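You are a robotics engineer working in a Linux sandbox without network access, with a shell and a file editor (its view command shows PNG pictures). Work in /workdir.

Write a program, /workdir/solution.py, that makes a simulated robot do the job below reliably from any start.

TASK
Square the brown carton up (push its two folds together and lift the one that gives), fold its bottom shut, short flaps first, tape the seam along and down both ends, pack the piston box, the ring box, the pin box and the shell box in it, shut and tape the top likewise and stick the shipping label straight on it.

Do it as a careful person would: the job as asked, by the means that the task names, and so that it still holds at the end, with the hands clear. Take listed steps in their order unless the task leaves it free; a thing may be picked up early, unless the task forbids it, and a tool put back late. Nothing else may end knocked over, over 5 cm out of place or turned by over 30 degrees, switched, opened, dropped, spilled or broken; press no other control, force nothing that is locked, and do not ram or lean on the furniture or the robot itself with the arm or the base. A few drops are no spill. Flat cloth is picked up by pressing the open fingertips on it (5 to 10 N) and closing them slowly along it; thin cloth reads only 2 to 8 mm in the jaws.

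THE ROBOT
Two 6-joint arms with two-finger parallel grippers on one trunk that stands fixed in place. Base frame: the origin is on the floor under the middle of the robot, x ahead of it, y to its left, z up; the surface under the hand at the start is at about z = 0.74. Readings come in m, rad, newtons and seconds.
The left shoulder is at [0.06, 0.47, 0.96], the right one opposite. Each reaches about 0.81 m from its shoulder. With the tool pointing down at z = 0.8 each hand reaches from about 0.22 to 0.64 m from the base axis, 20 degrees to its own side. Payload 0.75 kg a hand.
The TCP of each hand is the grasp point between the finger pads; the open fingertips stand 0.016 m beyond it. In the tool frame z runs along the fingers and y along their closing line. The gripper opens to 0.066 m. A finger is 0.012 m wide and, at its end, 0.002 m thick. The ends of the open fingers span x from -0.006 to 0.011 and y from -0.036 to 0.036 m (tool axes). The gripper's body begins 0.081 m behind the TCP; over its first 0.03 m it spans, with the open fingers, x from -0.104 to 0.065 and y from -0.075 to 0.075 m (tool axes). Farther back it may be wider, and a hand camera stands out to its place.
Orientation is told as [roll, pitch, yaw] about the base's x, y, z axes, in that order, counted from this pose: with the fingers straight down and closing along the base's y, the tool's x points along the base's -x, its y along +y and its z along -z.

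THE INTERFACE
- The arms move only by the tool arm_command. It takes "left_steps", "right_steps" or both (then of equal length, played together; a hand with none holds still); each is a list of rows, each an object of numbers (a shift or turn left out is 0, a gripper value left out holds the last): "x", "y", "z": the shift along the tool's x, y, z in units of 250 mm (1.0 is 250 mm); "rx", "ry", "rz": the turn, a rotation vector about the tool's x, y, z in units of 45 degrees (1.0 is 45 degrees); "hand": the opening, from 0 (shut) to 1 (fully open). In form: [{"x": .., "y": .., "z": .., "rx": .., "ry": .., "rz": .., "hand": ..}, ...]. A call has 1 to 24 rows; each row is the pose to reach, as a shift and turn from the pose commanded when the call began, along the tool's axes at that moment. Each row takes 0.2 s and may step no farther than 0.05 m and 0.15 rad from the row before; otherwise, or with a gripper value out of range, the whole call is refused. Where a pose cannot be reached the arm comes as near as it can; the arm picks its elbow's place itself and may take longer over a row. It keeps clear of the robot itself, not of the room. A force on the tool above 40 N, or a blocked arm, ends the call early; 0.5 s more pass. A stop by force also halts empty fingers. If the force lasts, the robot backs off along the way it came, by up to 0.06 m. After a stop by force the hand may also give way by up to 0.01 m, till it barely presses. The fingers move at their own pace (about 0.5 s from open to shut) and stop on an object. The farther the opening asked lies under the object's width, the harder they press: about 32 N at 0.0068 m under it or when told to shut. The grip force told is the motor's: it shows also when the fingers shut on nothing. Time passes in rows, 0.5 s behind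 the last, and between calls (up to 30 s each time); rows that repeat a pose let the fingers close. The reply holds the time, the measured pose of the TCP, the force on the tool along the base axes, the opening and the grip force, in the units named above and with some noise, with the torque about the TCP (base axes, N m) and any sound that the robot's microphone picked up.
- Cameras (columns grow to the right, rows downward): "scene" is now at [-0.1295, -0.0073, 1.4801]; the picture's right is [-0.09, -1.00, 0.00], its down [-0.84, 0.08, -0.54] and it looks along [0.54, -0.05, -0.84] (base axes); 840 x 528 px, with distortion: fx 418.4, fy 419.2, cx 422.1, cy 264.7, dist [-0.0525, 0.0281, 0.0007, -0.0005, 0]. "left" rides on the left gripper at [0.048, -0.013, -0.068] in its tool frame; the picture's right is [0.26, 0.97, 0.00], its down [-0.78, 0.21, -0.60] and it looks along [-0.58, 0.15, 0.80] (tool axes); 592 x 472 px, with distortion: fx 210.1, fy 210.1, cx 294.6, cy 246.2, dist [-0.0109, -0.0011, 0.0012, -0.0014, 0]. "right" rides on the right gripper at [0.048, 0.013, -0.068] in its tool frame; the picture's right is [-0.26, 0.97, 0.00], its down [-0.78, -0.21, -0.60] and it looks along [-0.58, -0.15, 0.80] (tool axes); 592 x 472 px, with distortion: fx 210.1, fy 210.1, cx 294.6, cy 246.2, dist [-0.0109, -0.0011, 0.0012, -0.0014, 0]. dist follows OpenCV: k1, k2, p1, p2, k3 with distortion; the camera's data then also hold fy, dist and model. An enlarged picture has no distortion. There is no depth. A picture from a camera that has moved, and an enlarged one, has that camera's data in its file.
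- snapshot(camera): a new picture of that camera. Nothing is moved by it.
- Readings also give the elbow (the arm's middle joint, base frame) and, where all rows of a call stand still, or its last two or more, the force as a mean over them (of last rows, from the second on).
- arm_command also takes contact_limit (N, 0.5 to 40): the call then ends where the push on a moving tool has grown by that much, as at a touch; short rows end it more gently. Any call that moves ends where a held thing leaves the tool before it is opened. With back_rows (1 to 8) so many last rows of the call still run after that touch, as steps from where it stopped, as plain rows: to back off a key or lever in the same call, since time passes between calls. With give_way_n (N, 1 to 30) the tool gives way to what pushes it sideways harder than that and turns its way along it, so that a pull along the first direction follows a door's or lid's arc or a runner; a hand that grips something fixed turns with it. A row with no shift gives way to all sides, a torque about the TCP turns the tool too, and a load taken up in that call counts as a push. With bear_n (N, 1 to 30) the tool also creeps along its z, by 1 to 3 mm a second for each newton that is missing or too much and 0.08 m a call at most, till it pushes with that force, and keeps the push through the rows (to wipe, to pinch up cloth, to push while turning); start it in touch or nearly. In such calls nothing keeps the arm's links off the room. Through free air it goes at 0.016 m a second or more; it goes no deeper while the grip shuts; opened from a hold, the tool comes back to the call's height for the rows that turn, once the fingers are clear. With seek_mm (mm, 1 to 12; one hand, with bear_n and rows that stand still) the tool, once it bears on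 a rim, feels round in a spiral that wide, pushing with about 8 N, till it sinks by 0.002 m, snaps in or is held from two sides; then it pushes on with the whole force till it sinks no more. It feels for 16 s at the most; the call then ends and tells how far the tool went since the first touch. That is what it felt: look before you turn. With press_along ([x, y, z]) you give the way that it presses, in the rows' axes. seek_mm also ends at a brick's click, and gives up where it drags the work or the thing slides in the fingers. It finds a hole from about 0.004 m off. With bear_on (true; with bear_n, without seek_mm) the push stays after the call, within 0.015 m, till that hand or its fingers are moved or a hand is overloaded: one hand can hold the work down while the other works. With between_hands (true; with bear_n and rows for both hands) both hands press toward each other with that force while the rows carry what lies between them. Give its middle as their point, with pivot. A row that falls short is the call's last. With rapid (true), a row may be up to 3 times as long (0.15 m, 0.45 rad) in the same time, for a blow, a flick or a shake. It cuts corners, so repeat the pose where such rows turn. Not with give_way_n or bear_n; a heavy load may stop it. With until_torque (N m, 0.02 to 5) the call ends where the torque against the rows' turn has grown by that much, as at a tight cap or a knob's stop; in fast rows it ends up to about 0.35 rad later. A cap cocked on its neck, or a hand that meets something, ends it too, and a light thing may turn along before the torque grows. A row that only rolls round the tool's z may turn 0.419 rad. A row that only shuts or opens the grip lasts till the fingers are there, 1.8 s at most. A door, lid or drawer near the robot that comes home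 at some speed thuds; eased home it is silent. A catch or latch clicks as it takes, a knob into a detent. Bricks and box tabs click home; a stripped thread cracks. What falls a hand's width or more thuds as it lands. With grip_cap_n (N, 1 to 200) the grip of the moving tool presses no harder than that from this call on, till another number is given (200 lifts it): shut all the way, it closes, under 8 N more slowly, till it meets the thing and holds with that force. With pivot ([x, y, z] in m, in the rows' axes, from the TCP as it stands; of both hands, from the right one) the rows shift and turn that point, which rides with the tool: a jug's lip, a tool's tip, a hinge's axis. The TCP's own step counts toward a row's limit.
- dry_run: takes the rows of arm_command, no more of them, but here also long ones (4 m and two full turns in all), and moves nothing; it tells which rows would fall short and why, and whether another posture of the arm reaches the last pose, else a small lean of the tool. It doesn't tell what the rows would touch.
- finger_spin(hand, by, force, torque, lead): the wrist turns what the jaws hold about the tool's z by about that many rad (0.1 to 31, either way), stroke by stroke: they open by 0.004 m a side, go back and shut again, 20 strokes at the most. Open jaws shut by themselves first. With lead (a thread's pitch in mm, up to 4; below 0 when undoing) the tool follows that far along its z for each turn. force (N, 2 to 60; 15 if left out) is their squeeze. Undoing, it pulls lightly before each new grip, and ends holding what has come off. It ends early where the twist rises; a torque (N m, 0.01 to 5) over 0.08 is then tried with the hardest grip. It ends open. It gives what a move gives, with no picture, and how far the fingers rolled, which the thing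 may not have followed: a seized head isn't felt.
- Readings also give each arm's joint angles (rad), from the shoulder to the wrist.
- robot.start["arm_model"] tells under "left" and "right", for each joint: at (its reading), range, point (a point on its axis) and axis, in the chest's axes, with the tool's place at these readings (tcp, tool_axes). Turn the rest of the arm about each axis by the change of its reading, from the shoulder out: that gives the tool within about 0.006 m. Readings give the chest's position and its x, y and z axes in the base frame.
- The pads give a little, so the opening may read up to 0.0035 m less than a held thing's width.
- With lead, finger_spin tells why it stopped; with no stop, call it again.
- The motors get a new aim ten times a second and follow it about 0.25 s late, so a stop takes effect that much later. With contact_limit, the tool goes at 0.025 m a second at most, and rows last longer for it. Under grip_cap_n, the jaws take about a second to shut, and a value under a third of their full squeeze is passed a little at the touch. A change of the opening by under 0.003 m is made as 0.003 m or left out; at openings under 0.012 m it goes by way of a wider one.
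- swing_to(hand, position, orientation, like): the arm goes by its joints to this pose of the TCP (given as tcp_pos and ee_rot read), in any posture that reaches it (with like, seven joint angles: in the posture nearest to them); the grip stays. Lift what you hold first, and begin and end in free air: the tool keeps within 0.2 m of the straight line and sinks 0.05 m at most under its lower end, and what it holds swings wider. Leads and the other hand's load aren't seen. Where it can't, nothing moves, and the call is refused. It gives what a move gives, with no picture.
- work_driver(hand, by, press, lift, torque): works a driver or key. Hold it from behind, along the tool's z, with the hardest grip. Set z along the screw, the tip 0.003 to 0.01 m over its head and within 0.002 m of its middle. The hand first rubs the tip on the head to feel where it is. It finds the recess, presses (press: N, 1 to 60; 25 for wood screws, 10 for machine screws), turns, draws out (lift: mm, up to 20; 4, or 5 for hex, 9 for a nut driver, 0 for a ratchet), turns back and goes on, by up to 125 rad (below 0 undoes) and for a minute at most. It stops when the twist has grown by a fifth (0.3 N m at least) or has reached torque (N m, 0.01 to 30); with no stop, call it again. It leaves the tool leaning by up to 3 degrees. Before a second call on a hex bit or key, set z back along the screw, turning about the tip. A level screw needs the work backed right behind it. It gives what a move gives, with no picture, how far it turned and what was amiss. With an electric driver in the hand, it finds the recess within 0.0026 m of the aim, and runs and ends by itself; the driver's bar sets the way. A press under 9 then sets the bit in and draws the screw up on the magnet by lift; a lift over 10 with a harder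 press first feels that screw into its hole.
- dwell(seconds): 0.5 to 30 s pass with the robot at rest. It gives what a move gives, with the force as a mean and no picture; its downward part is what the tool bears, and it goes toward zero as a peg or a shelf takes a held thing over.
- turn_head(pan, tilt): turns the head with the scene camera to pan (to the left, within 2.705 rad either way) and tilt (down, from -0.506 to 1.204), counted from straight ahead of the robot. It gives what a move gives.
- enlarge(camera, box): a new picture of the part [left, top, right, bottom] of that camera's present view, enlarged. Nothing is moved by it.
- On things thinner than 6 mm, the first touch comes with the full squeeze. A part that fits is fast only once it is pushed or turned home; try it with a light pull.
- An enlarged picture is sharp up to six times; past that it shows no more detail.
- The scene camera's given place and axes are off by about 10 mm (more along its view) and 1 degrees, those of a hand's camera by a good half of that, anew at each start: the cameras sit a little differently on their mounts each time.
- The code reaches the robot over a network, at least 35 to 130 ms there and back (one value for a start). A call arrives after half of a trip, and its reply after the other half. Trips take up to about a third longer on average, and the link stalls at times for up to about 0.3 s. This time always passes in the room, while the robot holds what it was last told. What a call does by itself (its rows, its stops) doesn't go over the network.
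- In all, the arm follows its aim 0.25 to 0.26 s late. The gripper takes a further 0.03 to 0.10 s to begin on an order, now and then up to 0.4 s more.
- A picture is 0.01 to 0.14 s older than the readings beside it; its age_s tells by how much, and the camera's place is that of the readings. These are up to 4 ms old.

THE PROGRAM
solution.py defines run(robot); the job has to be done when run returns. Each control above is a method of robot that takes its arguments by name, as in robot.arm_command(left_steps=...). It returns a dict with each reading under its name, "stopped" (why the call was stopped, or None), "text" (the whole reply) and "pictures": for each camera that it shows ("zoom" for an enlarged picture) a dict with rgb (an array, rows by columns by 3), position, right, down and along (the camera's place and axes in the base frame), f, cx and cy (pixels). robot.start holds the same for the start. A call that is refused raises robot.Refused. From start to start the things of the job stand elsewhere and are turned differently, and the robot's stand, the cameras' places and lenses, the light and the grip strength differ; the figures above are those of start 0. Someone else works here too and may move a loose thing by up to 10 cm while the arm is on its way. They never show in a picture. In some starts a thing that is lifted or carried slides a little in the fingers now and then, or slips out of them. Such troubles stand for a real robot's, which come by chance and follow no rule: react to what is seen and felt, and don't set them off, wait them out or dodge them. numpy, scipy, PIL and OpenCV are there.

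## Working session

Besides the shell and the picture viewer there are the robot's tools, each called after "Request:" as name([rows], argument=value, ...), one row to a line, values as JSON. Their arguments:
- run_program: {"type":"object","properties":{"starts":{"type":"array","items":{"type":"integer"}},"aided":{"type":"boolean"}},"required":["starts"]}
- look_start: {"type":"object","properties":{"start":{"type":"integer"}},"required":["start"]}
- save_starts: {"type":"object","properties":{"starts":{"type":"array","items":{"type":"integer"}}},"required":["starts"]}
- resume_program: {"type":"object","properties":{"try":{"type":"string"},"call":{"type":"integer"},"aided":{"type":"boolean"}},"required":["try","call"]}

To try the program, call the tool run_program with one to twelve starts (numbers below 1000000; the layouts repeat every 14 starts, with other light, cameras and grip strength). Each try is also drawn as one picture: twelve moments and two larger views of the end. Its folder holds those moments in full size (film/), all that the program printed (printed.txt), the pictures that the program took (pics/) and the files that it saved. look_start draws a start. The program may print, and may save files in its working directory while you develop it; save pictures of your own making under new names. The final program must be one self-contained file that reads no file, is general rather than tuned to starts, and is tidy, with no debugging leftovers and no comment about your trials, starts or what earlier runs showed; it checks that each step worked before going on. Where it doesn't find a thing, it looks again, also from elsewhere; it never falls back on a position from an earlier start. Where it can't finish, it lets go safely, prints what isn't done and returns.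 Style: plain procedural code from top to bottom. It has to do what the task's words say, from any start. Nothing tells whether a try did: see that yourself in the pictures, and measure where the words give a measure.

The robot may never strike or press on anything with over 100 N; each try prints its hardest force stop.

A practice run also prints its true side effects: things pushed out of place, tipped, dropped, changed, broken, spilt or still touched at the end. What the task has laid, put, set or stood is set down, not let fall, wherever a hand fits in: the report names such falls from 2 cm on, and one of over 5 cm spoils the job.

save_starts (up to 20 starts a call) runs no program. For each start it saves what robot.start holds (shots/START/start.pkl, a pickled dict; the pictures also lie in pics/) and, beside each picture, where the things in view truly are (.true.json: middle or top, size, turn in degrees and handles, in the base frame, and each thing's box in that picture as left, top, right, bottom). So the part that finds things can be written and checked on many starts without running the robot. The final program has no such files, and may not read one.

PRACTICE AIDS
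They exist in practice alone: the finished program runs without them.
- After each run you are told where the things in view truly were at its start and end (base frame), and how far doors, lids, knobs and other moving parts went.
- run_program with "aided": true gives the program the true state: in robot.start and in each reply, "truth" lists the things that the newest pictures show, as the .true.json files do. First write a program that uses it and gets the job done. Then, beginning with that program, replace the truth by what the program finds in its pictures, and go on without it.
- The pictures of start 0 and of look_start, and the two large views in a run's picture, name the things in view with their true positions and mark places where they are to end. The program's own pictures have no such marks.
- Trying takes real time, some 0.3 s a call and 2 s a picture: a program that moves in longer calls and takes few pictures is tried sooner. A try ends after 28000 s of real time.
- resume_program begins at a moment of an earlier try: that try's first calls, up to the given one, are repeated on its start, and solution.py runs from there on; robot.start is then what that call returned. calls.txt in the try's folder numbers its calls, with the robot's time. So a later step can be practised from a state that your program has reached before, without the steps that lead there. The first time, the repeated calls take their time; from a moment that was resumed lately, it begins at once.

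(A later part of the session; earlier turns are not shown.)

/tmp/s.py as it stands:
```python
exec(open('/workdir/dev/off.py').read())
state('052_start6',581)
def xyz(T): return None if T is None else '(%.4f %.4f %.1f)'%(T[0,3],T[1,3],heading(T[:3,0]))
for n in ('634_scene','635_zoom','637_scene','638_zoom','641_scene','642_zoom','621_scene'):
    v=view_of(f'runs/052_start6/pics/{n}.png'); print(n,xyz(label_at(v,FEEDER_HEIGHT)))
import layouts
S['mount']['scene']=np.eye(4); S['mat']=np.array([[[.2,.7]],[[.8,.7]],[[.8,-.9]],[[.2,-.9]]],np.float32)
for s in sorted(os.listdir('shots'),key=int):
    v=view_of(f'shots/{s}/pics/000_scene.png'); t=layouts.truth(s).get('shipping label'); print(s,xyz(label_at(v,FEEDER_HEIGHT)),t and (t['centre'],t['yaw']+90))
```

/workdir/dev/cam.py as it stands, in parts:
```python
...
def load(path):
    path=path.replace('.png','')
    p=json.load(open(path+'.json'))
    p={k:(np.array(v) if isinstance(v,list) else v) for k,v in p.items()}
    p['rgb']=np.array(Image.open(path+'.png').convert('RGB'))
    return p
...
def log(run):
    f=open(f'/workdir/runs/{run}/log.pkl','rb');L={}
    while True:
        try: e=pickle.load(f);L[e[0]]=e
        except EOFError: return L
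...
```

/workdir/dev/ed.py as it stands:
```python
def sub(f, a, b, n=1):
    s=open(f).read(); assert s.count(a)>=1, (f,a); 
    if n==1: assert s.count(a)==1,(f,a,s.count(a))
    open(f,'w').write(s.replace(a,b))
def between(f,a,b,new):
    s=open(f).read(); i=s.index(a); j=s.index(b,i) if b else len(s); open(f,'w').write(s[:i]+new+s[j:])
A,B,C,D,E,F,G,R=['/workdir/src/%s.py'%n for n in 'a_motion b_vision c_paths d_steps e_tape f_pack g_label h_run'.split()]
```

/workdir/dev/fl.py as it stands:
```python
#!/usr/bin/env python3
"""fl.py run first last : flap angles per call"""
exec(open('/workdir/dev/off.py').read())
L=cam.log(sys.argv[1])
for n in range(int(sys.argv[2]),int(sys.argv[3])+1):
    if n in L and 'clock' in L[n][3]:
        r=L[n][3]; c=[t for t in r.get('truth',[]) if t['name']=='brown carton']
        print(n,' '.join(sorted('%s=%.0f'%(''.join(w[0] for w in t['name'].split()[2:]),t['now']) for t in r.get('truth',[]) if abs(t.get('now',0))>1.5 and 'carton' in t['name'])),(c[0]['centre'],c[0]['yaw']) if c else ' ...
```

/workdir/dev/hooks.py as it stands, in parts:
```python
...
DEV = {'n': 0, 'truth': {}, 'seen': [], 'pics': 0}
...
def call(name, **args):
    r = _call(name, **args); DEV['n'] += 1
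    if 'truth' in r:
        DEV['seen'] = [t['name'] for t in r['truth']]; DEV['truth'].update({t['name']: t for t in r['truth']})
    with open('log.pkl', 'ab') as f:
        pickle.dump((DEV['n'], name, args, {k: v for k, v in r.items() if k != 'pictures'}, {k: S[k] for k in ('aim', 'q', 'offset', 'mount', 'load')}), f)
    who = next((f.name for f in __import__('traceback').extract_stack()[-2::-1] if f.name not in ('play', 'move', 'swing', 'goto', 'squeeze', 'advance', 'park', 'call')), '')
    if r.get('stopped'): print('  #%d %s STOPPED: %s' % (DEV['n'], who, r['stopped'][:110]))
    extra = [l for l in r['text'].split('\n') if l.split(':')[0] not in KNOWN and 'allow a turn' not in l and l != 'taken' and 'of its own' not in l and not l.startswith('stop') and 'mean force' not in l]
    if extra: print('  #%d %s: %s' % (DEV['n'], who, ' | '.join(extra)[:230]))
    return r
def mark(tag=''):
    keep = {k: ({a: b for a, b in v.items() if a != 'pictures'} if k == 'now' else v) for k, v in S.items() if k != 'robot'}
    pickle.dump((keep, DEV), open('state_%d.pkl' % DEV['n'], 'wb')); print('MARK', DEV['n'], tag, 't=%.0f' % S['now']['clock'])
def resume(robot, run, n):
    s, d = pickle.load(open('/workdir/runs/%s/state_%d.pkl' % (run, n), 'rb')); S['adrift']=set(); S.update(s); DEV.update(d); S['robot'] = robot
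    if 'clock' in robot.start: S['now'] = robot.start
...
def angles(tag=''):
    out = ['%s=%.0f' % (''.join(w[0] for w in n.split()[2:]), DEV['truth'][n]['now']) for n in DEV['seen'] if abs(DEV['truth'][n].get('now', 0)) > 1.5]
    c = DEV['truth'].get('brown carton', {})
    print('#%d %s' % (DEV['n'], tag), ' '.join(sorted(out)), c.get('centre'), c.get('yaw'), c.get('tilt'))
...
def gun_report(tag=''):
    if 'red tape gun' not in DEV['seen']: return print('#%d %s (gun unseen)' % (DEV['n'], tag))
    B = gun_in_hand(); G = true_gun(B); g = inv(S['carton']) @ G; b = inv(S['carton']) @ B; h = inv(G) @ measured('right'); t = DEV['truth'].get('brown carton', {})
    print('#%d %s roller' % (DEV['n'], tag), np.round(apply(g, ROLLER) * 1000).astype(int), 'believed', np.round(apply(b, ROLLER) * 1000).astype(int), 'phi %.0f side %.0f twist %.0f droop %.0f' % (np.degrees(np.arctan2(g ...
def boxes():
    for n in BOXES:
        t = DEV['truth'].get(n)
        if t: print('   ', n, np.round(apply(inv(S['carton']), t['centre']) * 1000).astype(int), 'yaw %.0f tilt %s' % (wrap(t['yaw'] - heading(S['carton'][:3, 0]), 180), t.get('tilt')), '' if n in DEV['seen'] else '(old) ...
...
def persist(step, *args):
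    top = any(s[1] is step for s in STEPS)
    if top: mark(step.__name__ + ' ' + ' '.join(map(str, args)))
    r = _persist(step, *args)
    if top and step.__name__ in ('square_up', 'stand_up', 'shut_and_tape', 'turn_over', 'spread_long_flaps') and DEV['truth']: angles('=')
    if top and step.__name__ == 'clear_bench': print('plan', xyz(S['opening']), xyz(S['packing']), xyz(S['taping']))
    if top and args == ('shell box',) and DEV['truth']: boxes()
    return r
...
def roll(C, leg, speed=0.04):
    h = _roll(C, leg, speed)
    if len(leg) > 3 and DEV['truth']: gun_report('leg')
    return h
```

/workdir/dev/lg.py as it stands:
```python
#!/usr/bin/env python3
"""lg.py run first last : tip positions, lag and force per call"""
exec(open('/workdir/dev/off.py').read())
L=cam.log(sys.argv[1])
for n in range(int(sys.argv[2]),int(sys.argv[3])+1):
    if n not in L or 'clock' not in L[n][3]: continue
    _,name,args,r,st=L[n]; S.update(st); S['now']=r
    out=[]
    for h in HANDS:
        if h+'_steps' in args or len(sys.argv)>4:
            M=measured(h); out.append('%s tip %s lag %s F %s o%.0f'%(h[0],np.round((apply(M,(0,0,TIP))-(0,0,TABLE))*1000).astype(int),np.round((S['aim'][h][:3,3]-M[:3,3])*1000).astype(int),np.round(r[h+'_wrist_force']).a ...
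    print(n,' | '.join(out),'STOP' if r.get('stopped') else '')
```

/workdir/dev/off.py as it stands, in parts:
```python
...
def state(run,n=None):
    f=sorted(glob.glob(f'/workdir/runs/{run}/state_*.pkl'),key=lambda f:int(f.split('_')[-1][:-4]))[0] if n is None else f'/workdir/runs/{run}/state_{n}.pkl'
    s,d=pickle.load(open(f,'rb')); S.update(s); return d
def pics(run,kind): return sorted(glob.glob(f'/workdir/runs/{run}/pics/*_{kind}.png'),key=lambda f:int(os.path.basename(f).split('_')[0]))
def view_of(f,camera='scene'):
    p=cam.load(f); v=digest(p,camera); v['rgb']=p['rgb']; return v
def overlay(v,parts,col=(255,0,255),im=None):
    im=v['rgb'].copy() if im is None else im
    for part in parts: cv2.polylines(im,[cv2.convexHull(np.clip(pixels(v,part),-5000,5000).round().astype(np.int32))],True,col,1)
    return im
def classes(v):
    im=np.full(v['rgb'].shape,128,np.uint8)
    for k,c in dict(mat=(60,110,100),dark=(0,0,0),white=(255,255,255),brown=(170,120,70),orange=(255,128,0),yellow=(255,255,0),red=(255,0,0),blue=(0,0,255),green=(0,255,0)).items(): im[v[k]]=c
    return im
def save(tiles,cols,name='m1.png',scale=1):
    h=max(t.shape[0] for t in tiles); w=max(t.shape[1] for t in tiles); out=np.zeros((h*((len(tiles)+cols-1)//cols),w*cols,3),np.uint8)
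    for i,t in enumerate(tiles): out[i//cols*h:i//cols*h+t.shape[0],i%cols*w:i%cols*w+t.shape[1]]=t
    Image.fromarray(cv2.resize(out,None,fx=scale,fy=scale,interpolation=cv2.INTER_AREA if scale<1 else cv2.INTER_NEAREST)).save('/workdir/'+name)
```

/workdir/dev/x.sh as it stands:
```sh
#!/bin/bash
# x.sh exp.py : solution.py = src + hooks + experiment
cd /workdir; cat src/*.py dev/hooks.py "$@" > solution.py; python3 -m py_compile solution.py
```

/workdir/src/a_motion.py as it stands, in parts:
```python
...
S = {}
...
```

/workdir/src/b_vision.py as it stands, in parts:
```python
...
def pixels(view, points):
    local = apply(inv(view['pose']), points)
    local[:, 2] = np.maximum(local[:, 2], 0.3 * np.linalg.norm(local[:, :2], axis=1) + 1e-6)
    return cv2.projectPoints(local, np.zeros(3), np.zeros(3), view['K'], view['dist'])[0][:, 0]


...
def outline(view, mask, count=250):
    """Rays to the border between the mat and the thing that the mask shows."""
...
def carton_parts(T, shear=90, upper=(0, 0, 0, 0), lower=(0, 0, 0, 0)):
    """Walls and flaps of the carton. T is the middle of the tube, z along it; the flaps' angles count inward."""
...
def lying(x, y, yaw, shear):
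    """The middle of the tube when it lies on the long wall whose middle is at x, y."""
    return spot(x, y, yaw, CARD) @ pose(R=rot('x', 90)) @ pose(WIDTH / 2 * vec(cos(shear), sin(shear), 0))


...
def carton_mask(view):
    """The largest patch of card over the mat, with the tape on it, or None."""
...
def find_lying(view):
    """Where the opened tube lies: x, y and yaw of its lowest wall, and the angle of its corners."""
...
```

```bash
cd /workdir; python3 - <<'EOF'
exec(open('/workdir/dev/ed.py').read())
H='/workdir/dev/hooks.py'
sub(H,"""pickle.dump((keep, DEV), open('state_%d.pkl' % DEV['n'], 'wb')); print('MARK', DEV['n'], tag, 't=%.0f' % S['now']['clock'])
def resume(robot, run, n):
    s, d = pickle.load(open('/workdir/runs/%s/state_%d.pkl' % (run, n), 'rb')); S.update""","""pickle.dump((keep, DEV), open('state_%d.pkl' % DEV['n'], 'wb')); note('MARK', DEV['n'], tag, 't=%.0f' % S['now']['clock'])
def note(*a):
    with open('notes.txt', 'a') as f: _print(*a, file=f)
_print = print
def print(*a):
    note(*a)
    if not DEV.get('quiet'): _print('#%d' % DEV['n'] if a and not str(a[0]).lstrip().startswith('#') else '', *a)
def quietly(f, *a):
    DEV['quiet'] = True
    try: f(*a)
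    finally: DEV['quiet'] = False
def resume(robot, run, n):
    s, d = pickle.load(open('/workdir/runs/%s/state_%d.pkl' % (run, n), 'rb')); S.update""")
sub(H,"    if extra: print('  #%d %s: %s'","    if extra: (note if who == 'roll' and 'heard' in extra[0] else print)('  #%d %s: %s'")
sub(H,"and DEV['truth']: angles('=')","and DEV['truth']: quietly(angles, '=')")
sub(H,"print('plan', xyz","note('plan', xyz")
sub(H,"and DEV['truth']: boxes()","and DEV['truth']: quietly(boxes)")
sub(H,"and DEV['truth']: gun_report('leg')","and DEV['truth']: quietly(gun_report, 'leg')")
sub(H,"r['stopped'][:110]","r['stopped'][:90]")
EOF
dev/x.sh dev/e0.py
```

```text
(no output)
```

Request:
run_program(starts=[6,3,0,5], aided=true)

```text
start 6: the program ran to its end; ended at 1026 s after 606 calls; force stops 0; side effects: none; picture: runs/056_start6/film.png
truly, at the start (base frame, m): brown carton middle [0.415, 0.035, 0.742], turned -90.0 degrees; piston box middle [0.56, 0.275, 0.766], turned -33.0 degrees; brown carton inside top [0.37, 0.035, 0.818], turned -90.0 degrees; ring box middle [0.335, 0.339, 0.75], turned -177.0 degrees; pin box middle [0.611, 0.187, 0.752], turned -18.0 degrees; shell box middle [0.448, 0.37, 0.754], turned -120.0 degrees; shipping label middle [0.615, -0.31, 0.815], turned -90.0 degrees; brown carton back bottom flap middle [0.326, -0.115, 0.751], turned to 0.0 degrees (shut 90.0, open 0.0); brown carton back wall middle [0.415, -0.115, 0.751], turned to 178.0 degrees (shut 90.0, open 0.0); brown carton front bottom flap middle [0.326, 0.035, 0.742], turned to 0.0 degrees (shut 90.0, open 0.0); brown carton left bottom flap middle [0.33, 0.065, 0.748], turned to 0.0 degrees (shut 90.0, open 0.0); brown carton left wall middle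 [0.415, 0.065, 0.748], turned to 2.0 degrees (shut 90.0, open 0.0); brown carton back top flap middle [0.504, -0.115, 0.751], turned to 0.0 degrees (shut 90.0, open 0.0); brown carton front top flap middle [0.504, 0.035, 0.742], turned to 0.0 degrees (shut 90.0, open 0.0); brown carton left top flap middle [0.5, 0.065, 0.748], turned to 0.0 degrees (shut 90.0, open 0.0); label feeder middle [0.641, -0.31, 0.777], turned -90.0 degrees
truly, at the end (base frame, m): brown carton middle [0.453, 0.019, 0.792], turned -92.0 degrees; brown carton inside top [0.377, 0.022, 0.748], turned -92.0 degrees; shipping label middle [0.407, 0.016, 0.845], turned -2.0 degrees
truly, parts that move: brown carton back bottom flap turns from 90 (shut) to 0 (open) degrees: 0 at the start, 0 to 90.6 on the way, 90 at the end; brown carton back wall turns from 90 (shut) to 0 (open) degrees: 178 at the start, 45 to 178 on the way, 92.1 at the end; brown carton front bottom flap turns from 90 (shut) to 0 (open) degrees: 0 at the start, 0 to 90.6 on the way, 90.1 at the end; brown carton left bottom flap turns from 90 (shut) to 0 (open) degrees: 0 at the start, 0 to 162.9 on the way, 89.7 at the end; brown carton left wall turns from 90 (shut) to 0 (open) degrees: 2 at the start, 2 to 135 on the way, 87.9 at the end; brown carton back top flap turns from 90 (shut) to 0 (open) degrees: 0 at the start, -126.7 to 90.5 on the way, 90.1 at the end; brown carton front top flap turns from 90 (shut) to 0 (open) degrees: 0 at the start, -115.2 to 90.5 on the way, 90.5 at the end; brown carton left top flap turns from 90 (shut) to 0 (open) degrees: 0 at the start, -0.3 to 163.3 on the way, 95.1 at the end
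#432 pack box: the shell box is no longer where it was
#606 The carton is packed, taped and labelled.

start 3: the program ran to its end; ended at 430 s after 272 calls; force stops 0; side effects: none; picture: runs/056_start3/film.png
truly, at the start (base frame, m): brown carton middle [0.331, -0.148, 0.742], turned -105.0 degrees; piston box middle [0.435, 0.152, 0.766], turned 135.0 degrees; brown carton inside top [0.288, -0.136, 0.818], turned -105.0 degrees; ring box middle [0.569, -0.17, 0.75], turned 78.0 degrees; pin box middle [0.333, 0.093, 0.752], turned 121.0 degrees; shell box middle [0.428, 0.054, 0.754], turned 77.0 degrees; shipping label middle [0.586, -0.512, 0.815], turned -116.0 degrees; brown carton left wall middle [0.339, -0.119, 0.748], turned to 2.0 degrees (shut 90.0, open 0.0); brown carton left bottom flap middle [0.257, -0.097, 0.748], turned to 0.0 degrees (shut 90.0, open 0.0); brown carton left top flap middle [0.421, -0.141, 0.748], turned to 0.0 degrees (shut 90.0, open 0.0); brown carton back top flap middle [0.379, -0.316, 0.751], turned to 0.0 degrees (shut 90.0, open 0.0); brown carton back wall middle [0.293, -0.293, 0.751], turned to 178.0 degrees (shut 90.0, open 0.0); brown carton front bottom flap middle [0.246, -0.125, 0.742], turned to 0.0 degrees (shut 90.0, open 0.0); brown carton front top flap middle [0.417, -0.171, 0.742], turned to 0.0 degrees (shut 90.0, open 0.0); brown carton back bottom flap middle [0.207, -0.27, 0.751], turned to 0.0 degrees (shut 90.0, open 0.0); red tape gun middle [0.329, -0.636, 0.769], turned 10.0 degrees
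truly, at the end (base frame, m): brown carton middle [0.387, 0.016, 0.742], turned -90.0 degrees; piston box middle [0.494, 0.314, 0.766], turned -65.0 degrees; ring box middle [0.489, 0.212, 0.75], turned 14.0 degrees; pin box middle [0.272, 0.316, 0.752], turned 9.0 degrees; shell box middle [0.272, 0.237, 0.754], turned 176.0 degrees; shipping label middle [0.586, -0.512, 0.815], turned -116.0 degrees
truly, parts that move: brown carton left wall turns from 90 (shut) to 0 (open) degrees: 2 at the start, 2 to 135 on the way, 83.5 at the end; brown carton left bottom flap turns from 90 (shut) to 0 (open) degrees: 0 at the start, 0 to 0 on the way, -0 at the end; brown carton left top flap turns from 90 (shut) to 0 (open) degrees: 0 at the start, 0 to 0 on the way, -0 at the end; brown carton back top flap turns from 90 (shut) to 0 (open) degrees: 0 at the start, 0 to 0 on the way, 0 at the end; brown carton back wall turns from 90 (shut) to 0 (open) degrees: 178 at the start, 45 to 178 on the way, 96.5 at the end; brown carton front bottom flap turns from 90 (shut) to 0 (open) degrees: 0 at the start, 0 to 0.2 on the way, 0.2 at the end; brown carton front top flap turns from 90 (shut) to 0 (open) degrees: 0 at the start, 0 to 0.3 on the way, 0.3 at the end; brown carton back bottom flap turns from 90 (shut) to 0 (open) degrees: 0 at the start, 0 to 0 on the way, 0 at the end
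   #105 put_box STOPPED: stopped in row 5 (left hand): the force on the tool changed by as much as was asked; the c
#243 stand up: the carton was moved
#252 stand up: the carton was moved
#261 stand up: the carton was moved
#270 stand up: the carton was moved
#270 Not done: stand it on its top, shut and tape the bottom, put the tape gun down, turn the carton over, open its top, pack the piston box, pack the ring box, pack the pin box, pack the shell box, shut and tape the top, put the tape gun back, stick the label on, check the label.

start 0: the program ran to its end; ended at 587 s after 358 calls; force stops 0; side effects: none; picture: runs/056_start0/film.png
truly, at the start (base frame, m): piston box middle [0.46, 0.203, 0.766], turned -112.0 degrees; brown carton inside top [0.4, -0.007, 0.818], turned -109.0 degrees; ring box middle [0.56, 0.199, 0.75], turned 121.0 degrees; pin box middle [0.315, 0.214, 0.752], turned 135.0 degrees; shell box middle [0.469, 0.296, 0.754], turned 52.0 degrees; shipping label middle [0.722, -0.371, 0.815], turned -67.0 degrees; brown carton left bottom flap middle [0.371, 0.035, 0.748], turned to 0.0 degrees (shut 90.0, open 0.0); brown carton back bottom flap middle [0.309, -0.134, 0.751], turned to 0.0 degrees (shut 90.0, open 0.0); brown carton back wall middle [0.393, -0.163, 0.751], turned to 178.0 degrees (shut 90.0, open 0.0); brown carton front bottom flap middle [0.358, 0.008, 0.742], turned to 0.0 degrees (shut 90.0, open 0.0); brown carton left wall middle [0.452, 0.007, 0.748], turned to 2.0 degrees (shut 90.0, open 0.0); brown carton back top flap middle [0.477, -0.192, 0.751], turned to 0.0 degrees (shut 90.0, open 0.0); brown carton front top flap middle [0.526, -0.05, 0.742], turned to 0.0 degrees (shut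 90.0, open 0.0); brown carton left top flap middle [0.532, -0.021, 0.748], turned to 0.0 degrees (shut 90.0, open 0.0)
truly, at the end (base frame, m): brown carton middle [0.333, -0.179, 0.866], turned -44.0 degrees; piston box middle [0.35, 0.48, 0.766], turned 137.0 degrees; ring box middle [0.448, 0.459, 0.75], turned -137.0 degrees; pin box middle [0.37, 0.402, 0.752], turned 32.0 degrees; shell box middle [0.469, 0.381, 0.754], turned -148.0 degrees; shipping label middle [0.722, -0.371, 0.815], turned -67.0 degrees; brown carton front bottom flap middle [0.354, -0.157, 0.94], turned to 53.6 degrees (shut 90.0, open 0.0); brown carton right bottom flap middle [0.438, -0.172, 0.909], turned to 95.8 degrees (shut 90.0, open 0.0); brown carton back bottom flap middle [0.421, -0.093, 0.94], turned to 53.1 degrees (shut 90.0, open 0.0); brown carton right wall middle [0.465, -0.199, 0.866], turned to 88.2 degrees (shut 90.0, open 0.0); brown carton left bottom flap middle [0.337, -0.078, 0.909], turned to 96.0 degrees (shut 90.0, open 0.0); brown carton back wall middle [0.442, -0.071, 0.866], turned to 91.8 degrees (shut 90.0, open 0.0)
truly, parts that move: brown carton left bottom flap turns from 90 (shut) to 0 (open) degrees: 0 at the start, 0 to 163.5 on the way, 96 at the end; brown carton back bottom flap turns from 90 (shut) to 0 (open) degrees: 0 at the start, 0 to 90.5 on the way, 53.1 at the end; brown carton back wall turns from 90 (shut) to 0 (open) degrees: 178 at the start, 45 to 178 on the way, 91.8 at the end; brown carton front bottom flap turns from 90 (shut) to 0 (open) degrees: 0 at the start, 0 to 90.9 on the way, 53.6 at the end; brown carton left wall turns from 90 (shut) to 0 (open) degrees: 2 at the start, 2 to 135 on the way, 88.2 at the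 end; brown carton back top flap turns from 90 (shut) to 0 (open) degrees: 0 at the start, -5 to 0.3 on the way, 0 at the end; brown carton front top flap turns from 90 (shut) to 0 (open) degrees: 0 at the start, 0 to 6.5 on the way, 1 at the end; brown carton left top flap turns from 90 (shut) to 0 (open) degrees: 0 at the start, 0 to 0 on the way, -0 at the end
   #287 roll STOPPED: stopped in row 7 (right hand): the arm was blocked; the commanded pose is now the measured
#287 shut and tape: the tape gun was stopped: stopped in row 7 (right hand): the arm was blocked; the commanded pose is now the measured one
   #340 roll STOPPED: stopped in row 5 (right hand): the arm was blocked; the commanded pose is now the measured
#340 shut and tape: the tape gun was stopped: stopped in row 5 (right hand): the arm was blocked; the commanded pose is now the measured one
   #342 carry_gun STOPPED: stopped in row 4 (right hand): the arm was blocked; the commanded pose is now the measured
#342 shut and tape: the tape gun met something on its way
   #344 carry_gun STOPPED: stopped in row 6 (right hand): the arm was blocked; the commanded pose is now the measured
#344 shut and tape: the tape gun met something on its way
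#344 Not done: shut and tape the bottom, put the tape gun down, turn the carton over, open its top, pack the piston box, pack the ring box, pack the pin box, pack the shell box, shut and tape the top, put the tape gun back, stick the label on, check the label.

start 5: the program ran to its end; ended at 438 s after 274 calls; force stops 0; side effects: none; picture: runs/056_start5/film.png
truly, at the start (base frame, m): brown carton middle [0.355, -0.126, 0.742], turned -3.0 degrees; piston box middle [0.435, 0.069, 0.766], turned 34.0 degrees; brown carton inside top [0.353, -0.171, 0.818], turned -3.0 degrees; ring box middle [0.483, 0.176, 0.75], turned -130.0 degrees; pin box middle [0.305, 0.125, 0.752], turned 166.0 degrees; shell box middle [0.463, 0.294, 0.754], turned -140.0 degrees; shipping label middle [0.649, -0.426, 0.815], turned -104.0 degrees; brown carton back bottom flap middle [0.501, -0.222, 0.751], turned to 0.0 degrees (shut 90.0, open 0.0); brown carton front bottom flap middle [0.351, -0.215, 0.742], turned to 0.0 degrees (shut 90.0, open 0.0); brown carton left bottom flap middle [0.321, -0.209, 0.748], turned to 0.0 degrees (shut 90.0, open 0.0); brown carton left top flap middle [0.329, -0.04, 0.748], turned to 0.0 degrees (shut 90.0, open 0.0); brown carton back wall middle [0.505, -0.133, 0.751], turned to 178.0 degrees (shut 90.0, open 0.0); brown carton front top flap middle [0.359, -0.037, 0.742], turned to 0.0 degrees (shut 90.0, open 0.0); brown carton left wall middle [0.325, -0.125, 0.748], turned to 2.0 degrees (shut 90.0, open 0.0); brown carton back top flap middle [0.509, -0.044, 0.751], turned to 0.0 degrees (shut 90.0, open 0.0); red tape gun middle [0.429, -0.536, 0.769], turned 10.0 degrees
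truly, at the end (base frame, m): brown carton middle [0.33, 0.028, 0.742], turned -90.0 degrees; piston box middle [0.547, 0.418, 0.766], turned -141.0 degrees; ring box middle [0.485, 0.279, 0.75], turned 111.0 degrees; pin box middle [0.367, 0.4, 0.752], turned 33.0 degrees; shell box middle [0.465, 0.378, 0.754], turned 32.0 degrees; shipping label middle [0.649, -0.426, 0.815], turned -104.0 degrees; brown carton left wall middle [0.33, 0.119, 0.817], turned to 77.8 degrees (shut 90.0, open 0.0); brown carton left top flap middle [0.415, 0.118, 0.817], turned to 1.3 degrees (shut 90.0, open 0.0); brown carton left bottom flap middle [0.245, 0.119, 0.817], turned to 0.7 degrees (shut 90.0, open 0.0); brown carton right wall middle [0.329, -0.094, 0.817], turned to 77.8 degrees (shut 90.0, open 0.0); brown carton right top flap middle [0.414, -0.094, 0.817], turned to 1.3 degrees (shut 90.0, open 0.0); brown carton back wall middle [0.329, -0.003, 0.892], turned to 102.2 degrees (shut 90.0, open 0.0); brown carton back top flap middle [0.418, -0.004, 0.892], turned to 0.1 degrees (shut 90.0, open 0.0)
truly, parts that move: brown carton back bottom flap turns from 90 (shut) to 0 (open) degrees: 0 at the start, 0 to 0.5 on the way, 0.5 at the end; brown carton front bottom flap turns from 90 (shut) to 0 (open) degrees: 0 at the start, 0 to 0.2 on the way, 0.2 at the end; brown carton left bottom flap turns from 90 (shut) to 0 (open) degrees: 0 at the start, 0 to 0.7 on the way, 0.7 at the end; brown carton left top flap turns from 90 (shut) to 0 (open) degrees: 0 at the start, 0 to 7.9 on the way, 1.3 at the end; brown carton back wall turns from 90 (shut) to 0 (open) degrees: 178 at the start, 45 to 178 on the way, 102.2 at the end; brown carton front top flap turns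 from 90 (shut) to 0 (open) degrees: 0 at the start, 0 to 0.9 on the way, 0.9 at the end; brown carton left wall turns from 90 (shut) to 0 (open) degrees: 2 at the start, 2 to 135 on the way, 77.8 at the end; brown carton back top flap turns from 90 (shut) to 0 (open) degrees: 0 at the start, 0 to 0.1 on the way, 0.1 at the end
#243 shut and tape: no free way for the arms
#250 shut and tape: the carton was moved
#270 shut and tape: no free way for the arms
#274 shut and tape: no free way for the arms
#274 Not done: shut and tape the bottom, put the tape gun down, turn the carton over, open its top, pack the piston box, pack the ring box, pack the pin box, pack the shell box, shut and tape the top, put the tape gun back, stick the label on, check the label.
```

```bash
cd /workdir; for s in 6 3 0 5; do echo == $s; grep -v "^MARK" runs/056_start$s/notes.txt | cut -c1-170 | grep -v "heard: rip\(, rip\)*$"; grep "^MARK" runs/056_start$s/notes.txt | awk '{printf "%s:%s ",$2,$3}'; echo; done
```

```text
== 6
plan (0.405 0.060 -90) (0.380 0.020 -90) (0.340 -0.180 -52)
#161 = bw=97 [0.416, 0.065, 0.742] -91.0 0
#177 =  [0.308, 0.021, 0.866] -91.0 90
#236 leg roller [ 59   3 190] believed [ 63  -1 189] phi 270 side -0 twist 0 droop 49 [0.279, -0.228, 0.866] -49.0
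#239 leg roller [-105    4  190] believed [-101    1  191] phi 304 side 1 twist 1 droop 50 [0.281, -0.226, 0.866] -49.0
#240 leg roller [-122    5  113] believed [-104    2  132] phi 324 side 0 twist -1 droop 50 [0.281, -0.226, 0.866] -49.0
  #241 roll: heard: snap
#266 = bbf=91 bw=92 fbf=90 ftf=2 lbf=95 lw=88 rbf=98 rw=88 [0.282, -0.225, 0.866] -49.0 90
#301 =  [0.457, 0.023, 0.792] -91.0 90
#314 =  [0.455, 0.028, 0.792] -90.0 90
pack box: the shell box is no longer where it was
    piston box [  0 -40  30] yaw 90 tilt 0 
    ring box [36 38 18] yaw -89 tilt 0 
    pin box [-32  10  19] yaw 1 tilt 7 
    shell box [-25  44  20] yaw 1 tilt 6 
#519 leg roller [ 57   5 117] believed [ 64  -3 116] phi 269 side 1 twist 1 droop 51 [0.411, -0.119, 0.792] -53.0
#522 leg roller [-109    5  114] believed [-101   -2  118] phi 303 side 1 twist 0 droop 51 [0.411, -0.119, 0.792] -53.0
  #523 roll: heard: rip, rip, snap, rip
#523 leg roller [-119    9   52] believed [-104    1   69] phi 325 side 1 twist -0 droop 51 [0.411, -0.119, 0.792] -53.0
  #524 roll: heard: snap
#549 = btf=90 bw=92 ftf=90 ltf=95 lw=88 rtf=95 rw=88 [0.411, -0.119, 0.792] -53.0 90
The carton is packed, taped and labelled.
5:calibrate 71:clear_bench 134:square_up 161:stand_up 177:shut_and_tape 266:tidy_gun 269:turn_over 301:spread_long_flaps 314:pack_box 345:pack_box 372:pack_box 423:pack_box 461:shut_and_tape 549:tidy_gun 552:lay_label 602:check_label 
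== 3
  #105 put_box STOPPED: stopped in row 5 (left hand): the force on the tool changed by as much as was asked; the c
plan (0.380 0.020 -90) (0.380 0.020 -90) (0.360 -0.100 -40)
#236 =  [0.387, 0.016, 0.742] -90.0 0
stand up: the carton was moved
stand up: the carton was moved
stand up: the carton was moved
stand up: the carton was moved
Not done: stand it on its top, shut and tape the bottom, put the tape gun down, turn the carton over, open its top, pack the piston box, pack the ring box, pack the pin b
5:calibrate 73:clear_bench 210:square_up 236:stand_up 
== 0
plan (0.425 0.020 -90) (0.385 0.020 -90) (0.400 -0.140 -48)
#214 =  [0.43, 0.025, 0.742] -90.0 0
#230 =  [0.305, 0.021, 0.866] -92.0 90
  #287 roll STOPPED: stopped in row 7 (right hand): the arm was blocked; the commanded pose is now the measured
shut and tape: the tape gun was stopped: stopped in row 7 (right hand): the arm was blocked; the commanded pose is now the measured one
  #340 roll STOPPED: stopped in row 5 (right hand): the arm was blocked; the commanded pose is now the measured
shut and tape: the tape gun was stopped: stopped in row 5 (right hand): the arm was blocked; the commanded pose is now the measured one
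  #342 carry_gun STOPPED: stopped in row 4 (right hand): the arm was blocked; the commanded pose is now the measured
shut and tape: the tape gun met something on its way
  #344 carry_gun STOPPED: stopped in row 6 (right hand): the arm was blocked; the commanded pose is now the measured
shut and tape: the tape gun met something on its way
Not done: shut and tape the bottom, put the tape gun down, turn the carton over, open its top, pack the piston box, pack the ring box, pack the pin box, pack the shell bo
5:calibrate 73:clear_bench 186:square_up 214:stand_up 230:shut_and_tape 
== 5
plan (0.380 0.020 -90) (0.380 0.020 -90) (0.360 -0.100 -40)
#223 =  [0.382, 0.027, 0.742] -89.0 0
#239 =  [0.327, 0.024, 0.742] -90.0 0
shut and tape: no free way for the arms
shut and tape: the carton was moved
shut and tape: no free way for the arms
shut and tape: no free way for the arms
Not done: shut and tape the bottom, put the tape gun down, turn the carton over, open its top, pack the piston box, pack the ring box, pack the pin box, pack the shell bo
5:calibrate 72:clear_bench 186:square_up 223:stand_up 239:shut_and_tape 
```

View /workdir/runs/056_start5/film.png

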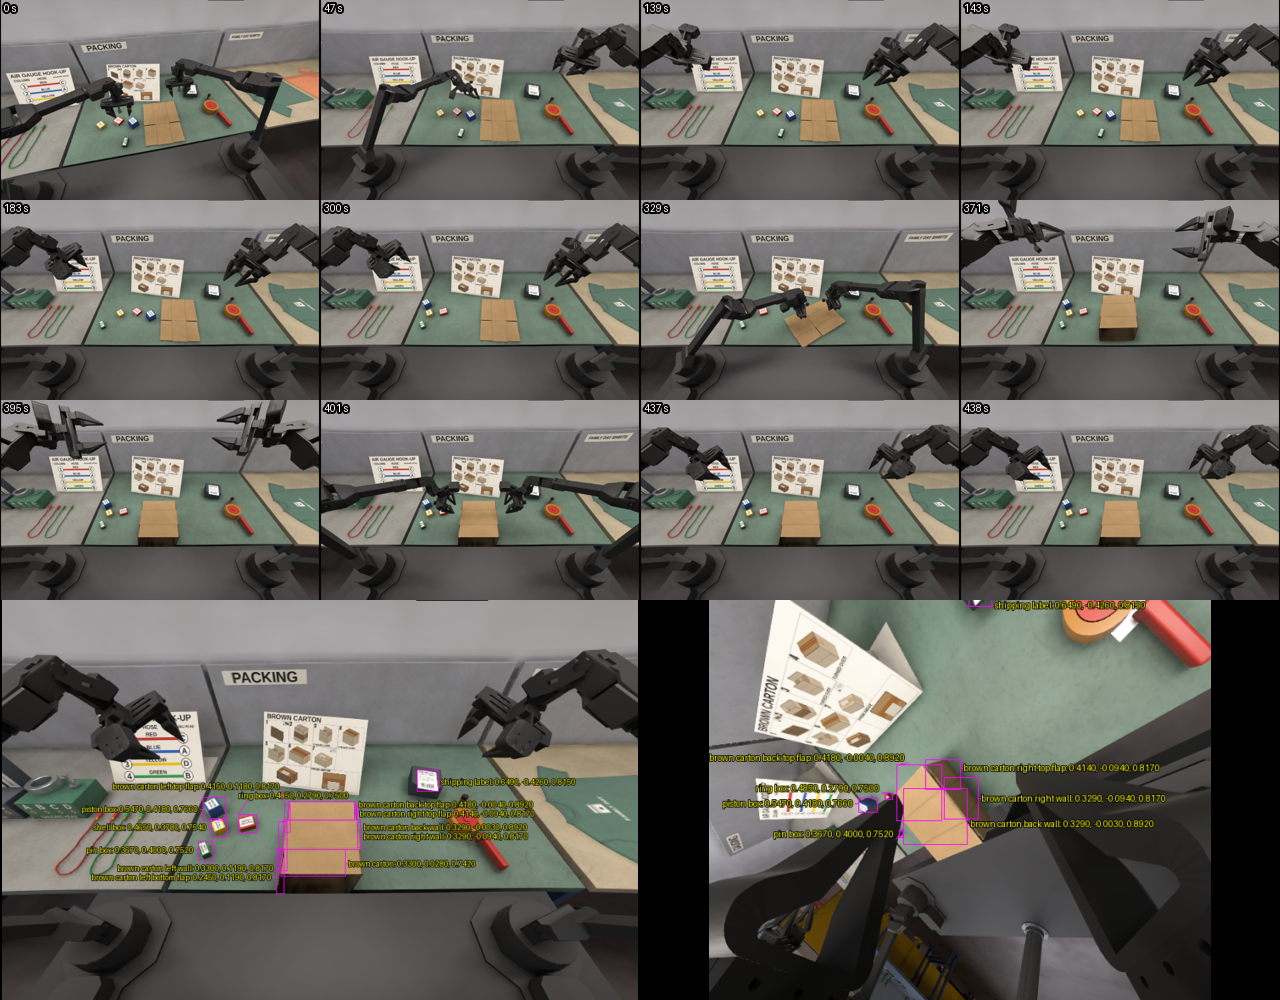

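```bash
cd /workdir; echo 5; python3 dev/lg.py 056_start5 223 238; python3 dev/fl.py 056_start5 228 236; echo 6;  python3 dev/lg.py 056_start6 168 173; python3 dev/fl.py 056_start6 168 173; echo 0; python3 dev/lg.py 056_start0 221 226;  python3 dev/fl.py 056_start0 221 226
```

```text
5
228 l tip [465 141 168] lag [-1  0 -1] F [ 2 -1  2] o60 | r tip [ 469 -132  168] lag [ 0 -1 -1] F [1 1 2] o60 
231 l tip [463 142  97] lag [ 1 -1 -1] F [-2  1  4] o60 | r tip [ 470 -133   98] lag [ 0 -1 -1] F [-2 -2  4] o60 
232 l tip [464 111  98] lag [-4 -6  0] F [-3  8  4] o60 | r tip [ 469 -102   99] lag [-4  5 -1] F [-3 -7  3] o60 
233 l tip [406 125 161] lag [ -8  -2 -14] F [-5  6  0] o60 | r tip [407 -88 161] lag [-11   5 -14] F [-5 -7  1] o60 
234 l tip [401 128 148] lag [-5 -5 -1] F [-2  5  1] o60 | r tip [404 -88 148] lag [-8  5 -1] F [-1 -6  2] o59 
235 l tip [399 157 129] lag [-1  0  0] F [ 4 -2 -2] o60 | r tip [ 399 -117  129] lag [-1  0  0] F [ 4  2 -3] o60 
236 l tip [398 158 197] lag [0 0 2] F [-1 -1 -3] o60 | r tip [ 399 -118  199] lag [-1  0  0] F [-1 -1 -3] o60 
237 l tip [357 186 598] lag [1 0 1] F [-1  0 -3] o60 | r tip [ 367 -190  608] lag [2 0 0] F [ 0  0 -2] o60 
228 bw=96 lw=84 rw=84 ([0.382, 0.027, 0.742], -89.0)
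231 bw=96 lw=84 rw=84 ([0.382, 0.027, 0.742], -89.0)
232 bw=90 ltf=8 lw=90 rtf=7 rw=90 ([0.383, 0.003, 0.742], -89.0)
233 bw=91 ltf=8 lw=90 rtf=8 rw=89 ([0.336, 0.018, 0.804], -90.0)
234 bw=91 ltf=7 lw=89 rtf=8 rw=89 ([0.333, 0.02, 0.798], -90.0)
235 bw=96 lw=84 rw=84 ([0.327, 0.024, 0.742], -90.0)
236 bw=96 lw=84 rw=84 ([0.327, 0.024, 0.742], -90.0)
6
169 l tip [413 191  96] lag [1 0 1] F [-1  1  3] o60 | r tip [408 -83  98] lag [ 1  0 -1] F [-1 -2  3] o60 
170 l tip [413 164  95] lag [-3 -8  3] F [-3 10  4] o60 | r tip [413 -57 100] lag [-7  9  0] F [ -2 -11   4] o60 
171 l tip [402 134 158] lag [ -4 -11 -11] F [-4 10  0] o60 | r tip [402 -86 159] lag [ -5   4 -12] F [ -4 -11   0] o60 
172 l tip [400 130 144] lag [-4 -8  2] F [-5 11  1] o60 | r tip [400 -91 144] lag [-4  8  3] F [ -4 -11   1] o60 
173 l tip [399 156 129] lag [-1  2  0] F [ 5 -2 -2] o60 | r tip [ 397 -115  127] lag [ 1 -2  2] F [ 5  3 -4] o60 
169 bw=97 lw=83 rw=83 ([0.416, 0.065, 0.742], -91.0)
170 bw=90 lw=90 rw=90 ([0.421, 0.056, 0.742], -90.0)
171 bw=89 lw=91 rw=91 ([0.313, 0.026, 0.872], -91.0)
172 bw=89 lw=91 rw=91 ([0.307, 0.022, 0.875], -91.0)
173 bw=89 lw=91 rw=91 ([0.308, 0.021, 0.866], -91.0)
0
222 l tip [430 152  97] lag [0 0 0] F [-3  1  5] o60 | r tip [ 428 -121   99] lag [ 0 -1 -2] F [-1 -2  3] o60 
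223 l tip [433 125  98] lag [-7 -8  0] F [-3 10  5] o60 | r tip [431 -94 100] lag [-7  8 -1] F [-3 -8  5] o60 
224 l tip [409 130 159] lag [ -7  -7 -12] F [-4 10  0] o60 | r tip [409 -90 160] lag [ -8   7 -13] F [ -3 -10   0] o60 
225 l tip [405 130 144] lag [-4 -8  3] F [-5  9  0] o60 | r tip [405 -89 146] lag [-5  7  1] F [ -4 -10   1] o60 
226 l tip [404 157 129] lag [-1  0  1] F [ 3 -2 -3] o60 | r tip [ 403 -117  128] lag [0 0 1] F [ 4  2 -4] o60 
222 bw=97 lw=83 rw=83 ([0.43, 0.025, 0.742], -90.0)
223 bw=90 lw=90 rw=90 ([0.435, 0.016, 0.742], -90.0)
224 bw=88 lw=92 rw=92 ([0.314, 0.02, 0.874], -92.0)
225 bw=88 lw=92 rw=92 ([0.306, 0.02, 0.877], -92.0)
226 bw=89 lw=91 rw=91 ([0.305, 0.021, 0.866], -92.0)
```

```bash
cd /workdir; cat >> dev/off.py <<'EOF'
def pic_at(run,n):
    """the picture file that call n took"""
    L=cam.log(run); kind=lambda e:'zoom' if e[1]=='enlarge' else e[2]['camera'] if e[1]=='snapshot' else None
    k=kind(L[n]); lines=open(f'/workdir/runs/{run}/calls.txt').read().split('\n'); first=min(L)
    if k=='zoom': return pics(run,'zoom')[sum(1 for m in L if m<n and L[m][1]=='enlarge')]
    pose0=None
    for f in pics(run,k):
        p=cam.load(f)
    return None
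def zooms(run):
    L=cam.log(run); return dict(zip([n for n in sorted(L) if L[n][1]=='enlarge'],pics(run,'zoom')))
def truth_at(L,n,name):
    for m in range(n,0,-1):
        for t in L[m][3].get('truth',[]) if m in L else []:
            if t['name']==name: return t
EOF
cat > /tmp/t1.py <<'EOF'
exec(open('/workdir/dev/off.py').read())
tiles=[]
carton_view=lambda v:(v,carton_mask(v))
for run,m,ns in (('056_start5',223,(227,230)),('056_start3',236,(240,243))):
    state(run,m); Z=zooms(run); L=cam.log(run)
    for n in ns:
        v=view_of(Z[n]); x=find_lying(v); print(run,n,x,truth_at(L,n,'brown carton')['centre'])
        tiles.append(overlay(v,carton_parts(lying(*x),x[3])))
    im=classes(v); im[carton_mask(v)]=(255,200,200)
    for p in pixels(v,v['pose'][:3,3]+outline(v,carton_mask(v))@v['pose'][:3,:3].T): cv2.circle(im,tuple(p.astype(int)),2,(255,0,0),-1)
    tiles.append(im)
save(tiles,3,scale=.7)
EOF
python3 /tmp/t1.py
```

```text
056_start5 227 [  0.47   -0.007 -88.776  98.542] [0.382, 0.027, 0.742]
056_start5 230 [  0.469  -0.01  -89.388  99.375] [0.382, 0.027, 0.742]
056_start3 240 [  0.432   0.029 -89.059  80.677] [0.387, 0.016, 0.742]
056_start3 243 [  0.389   0.022 -89.716  83.038] [0.387, 0.016, 0.742]
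```

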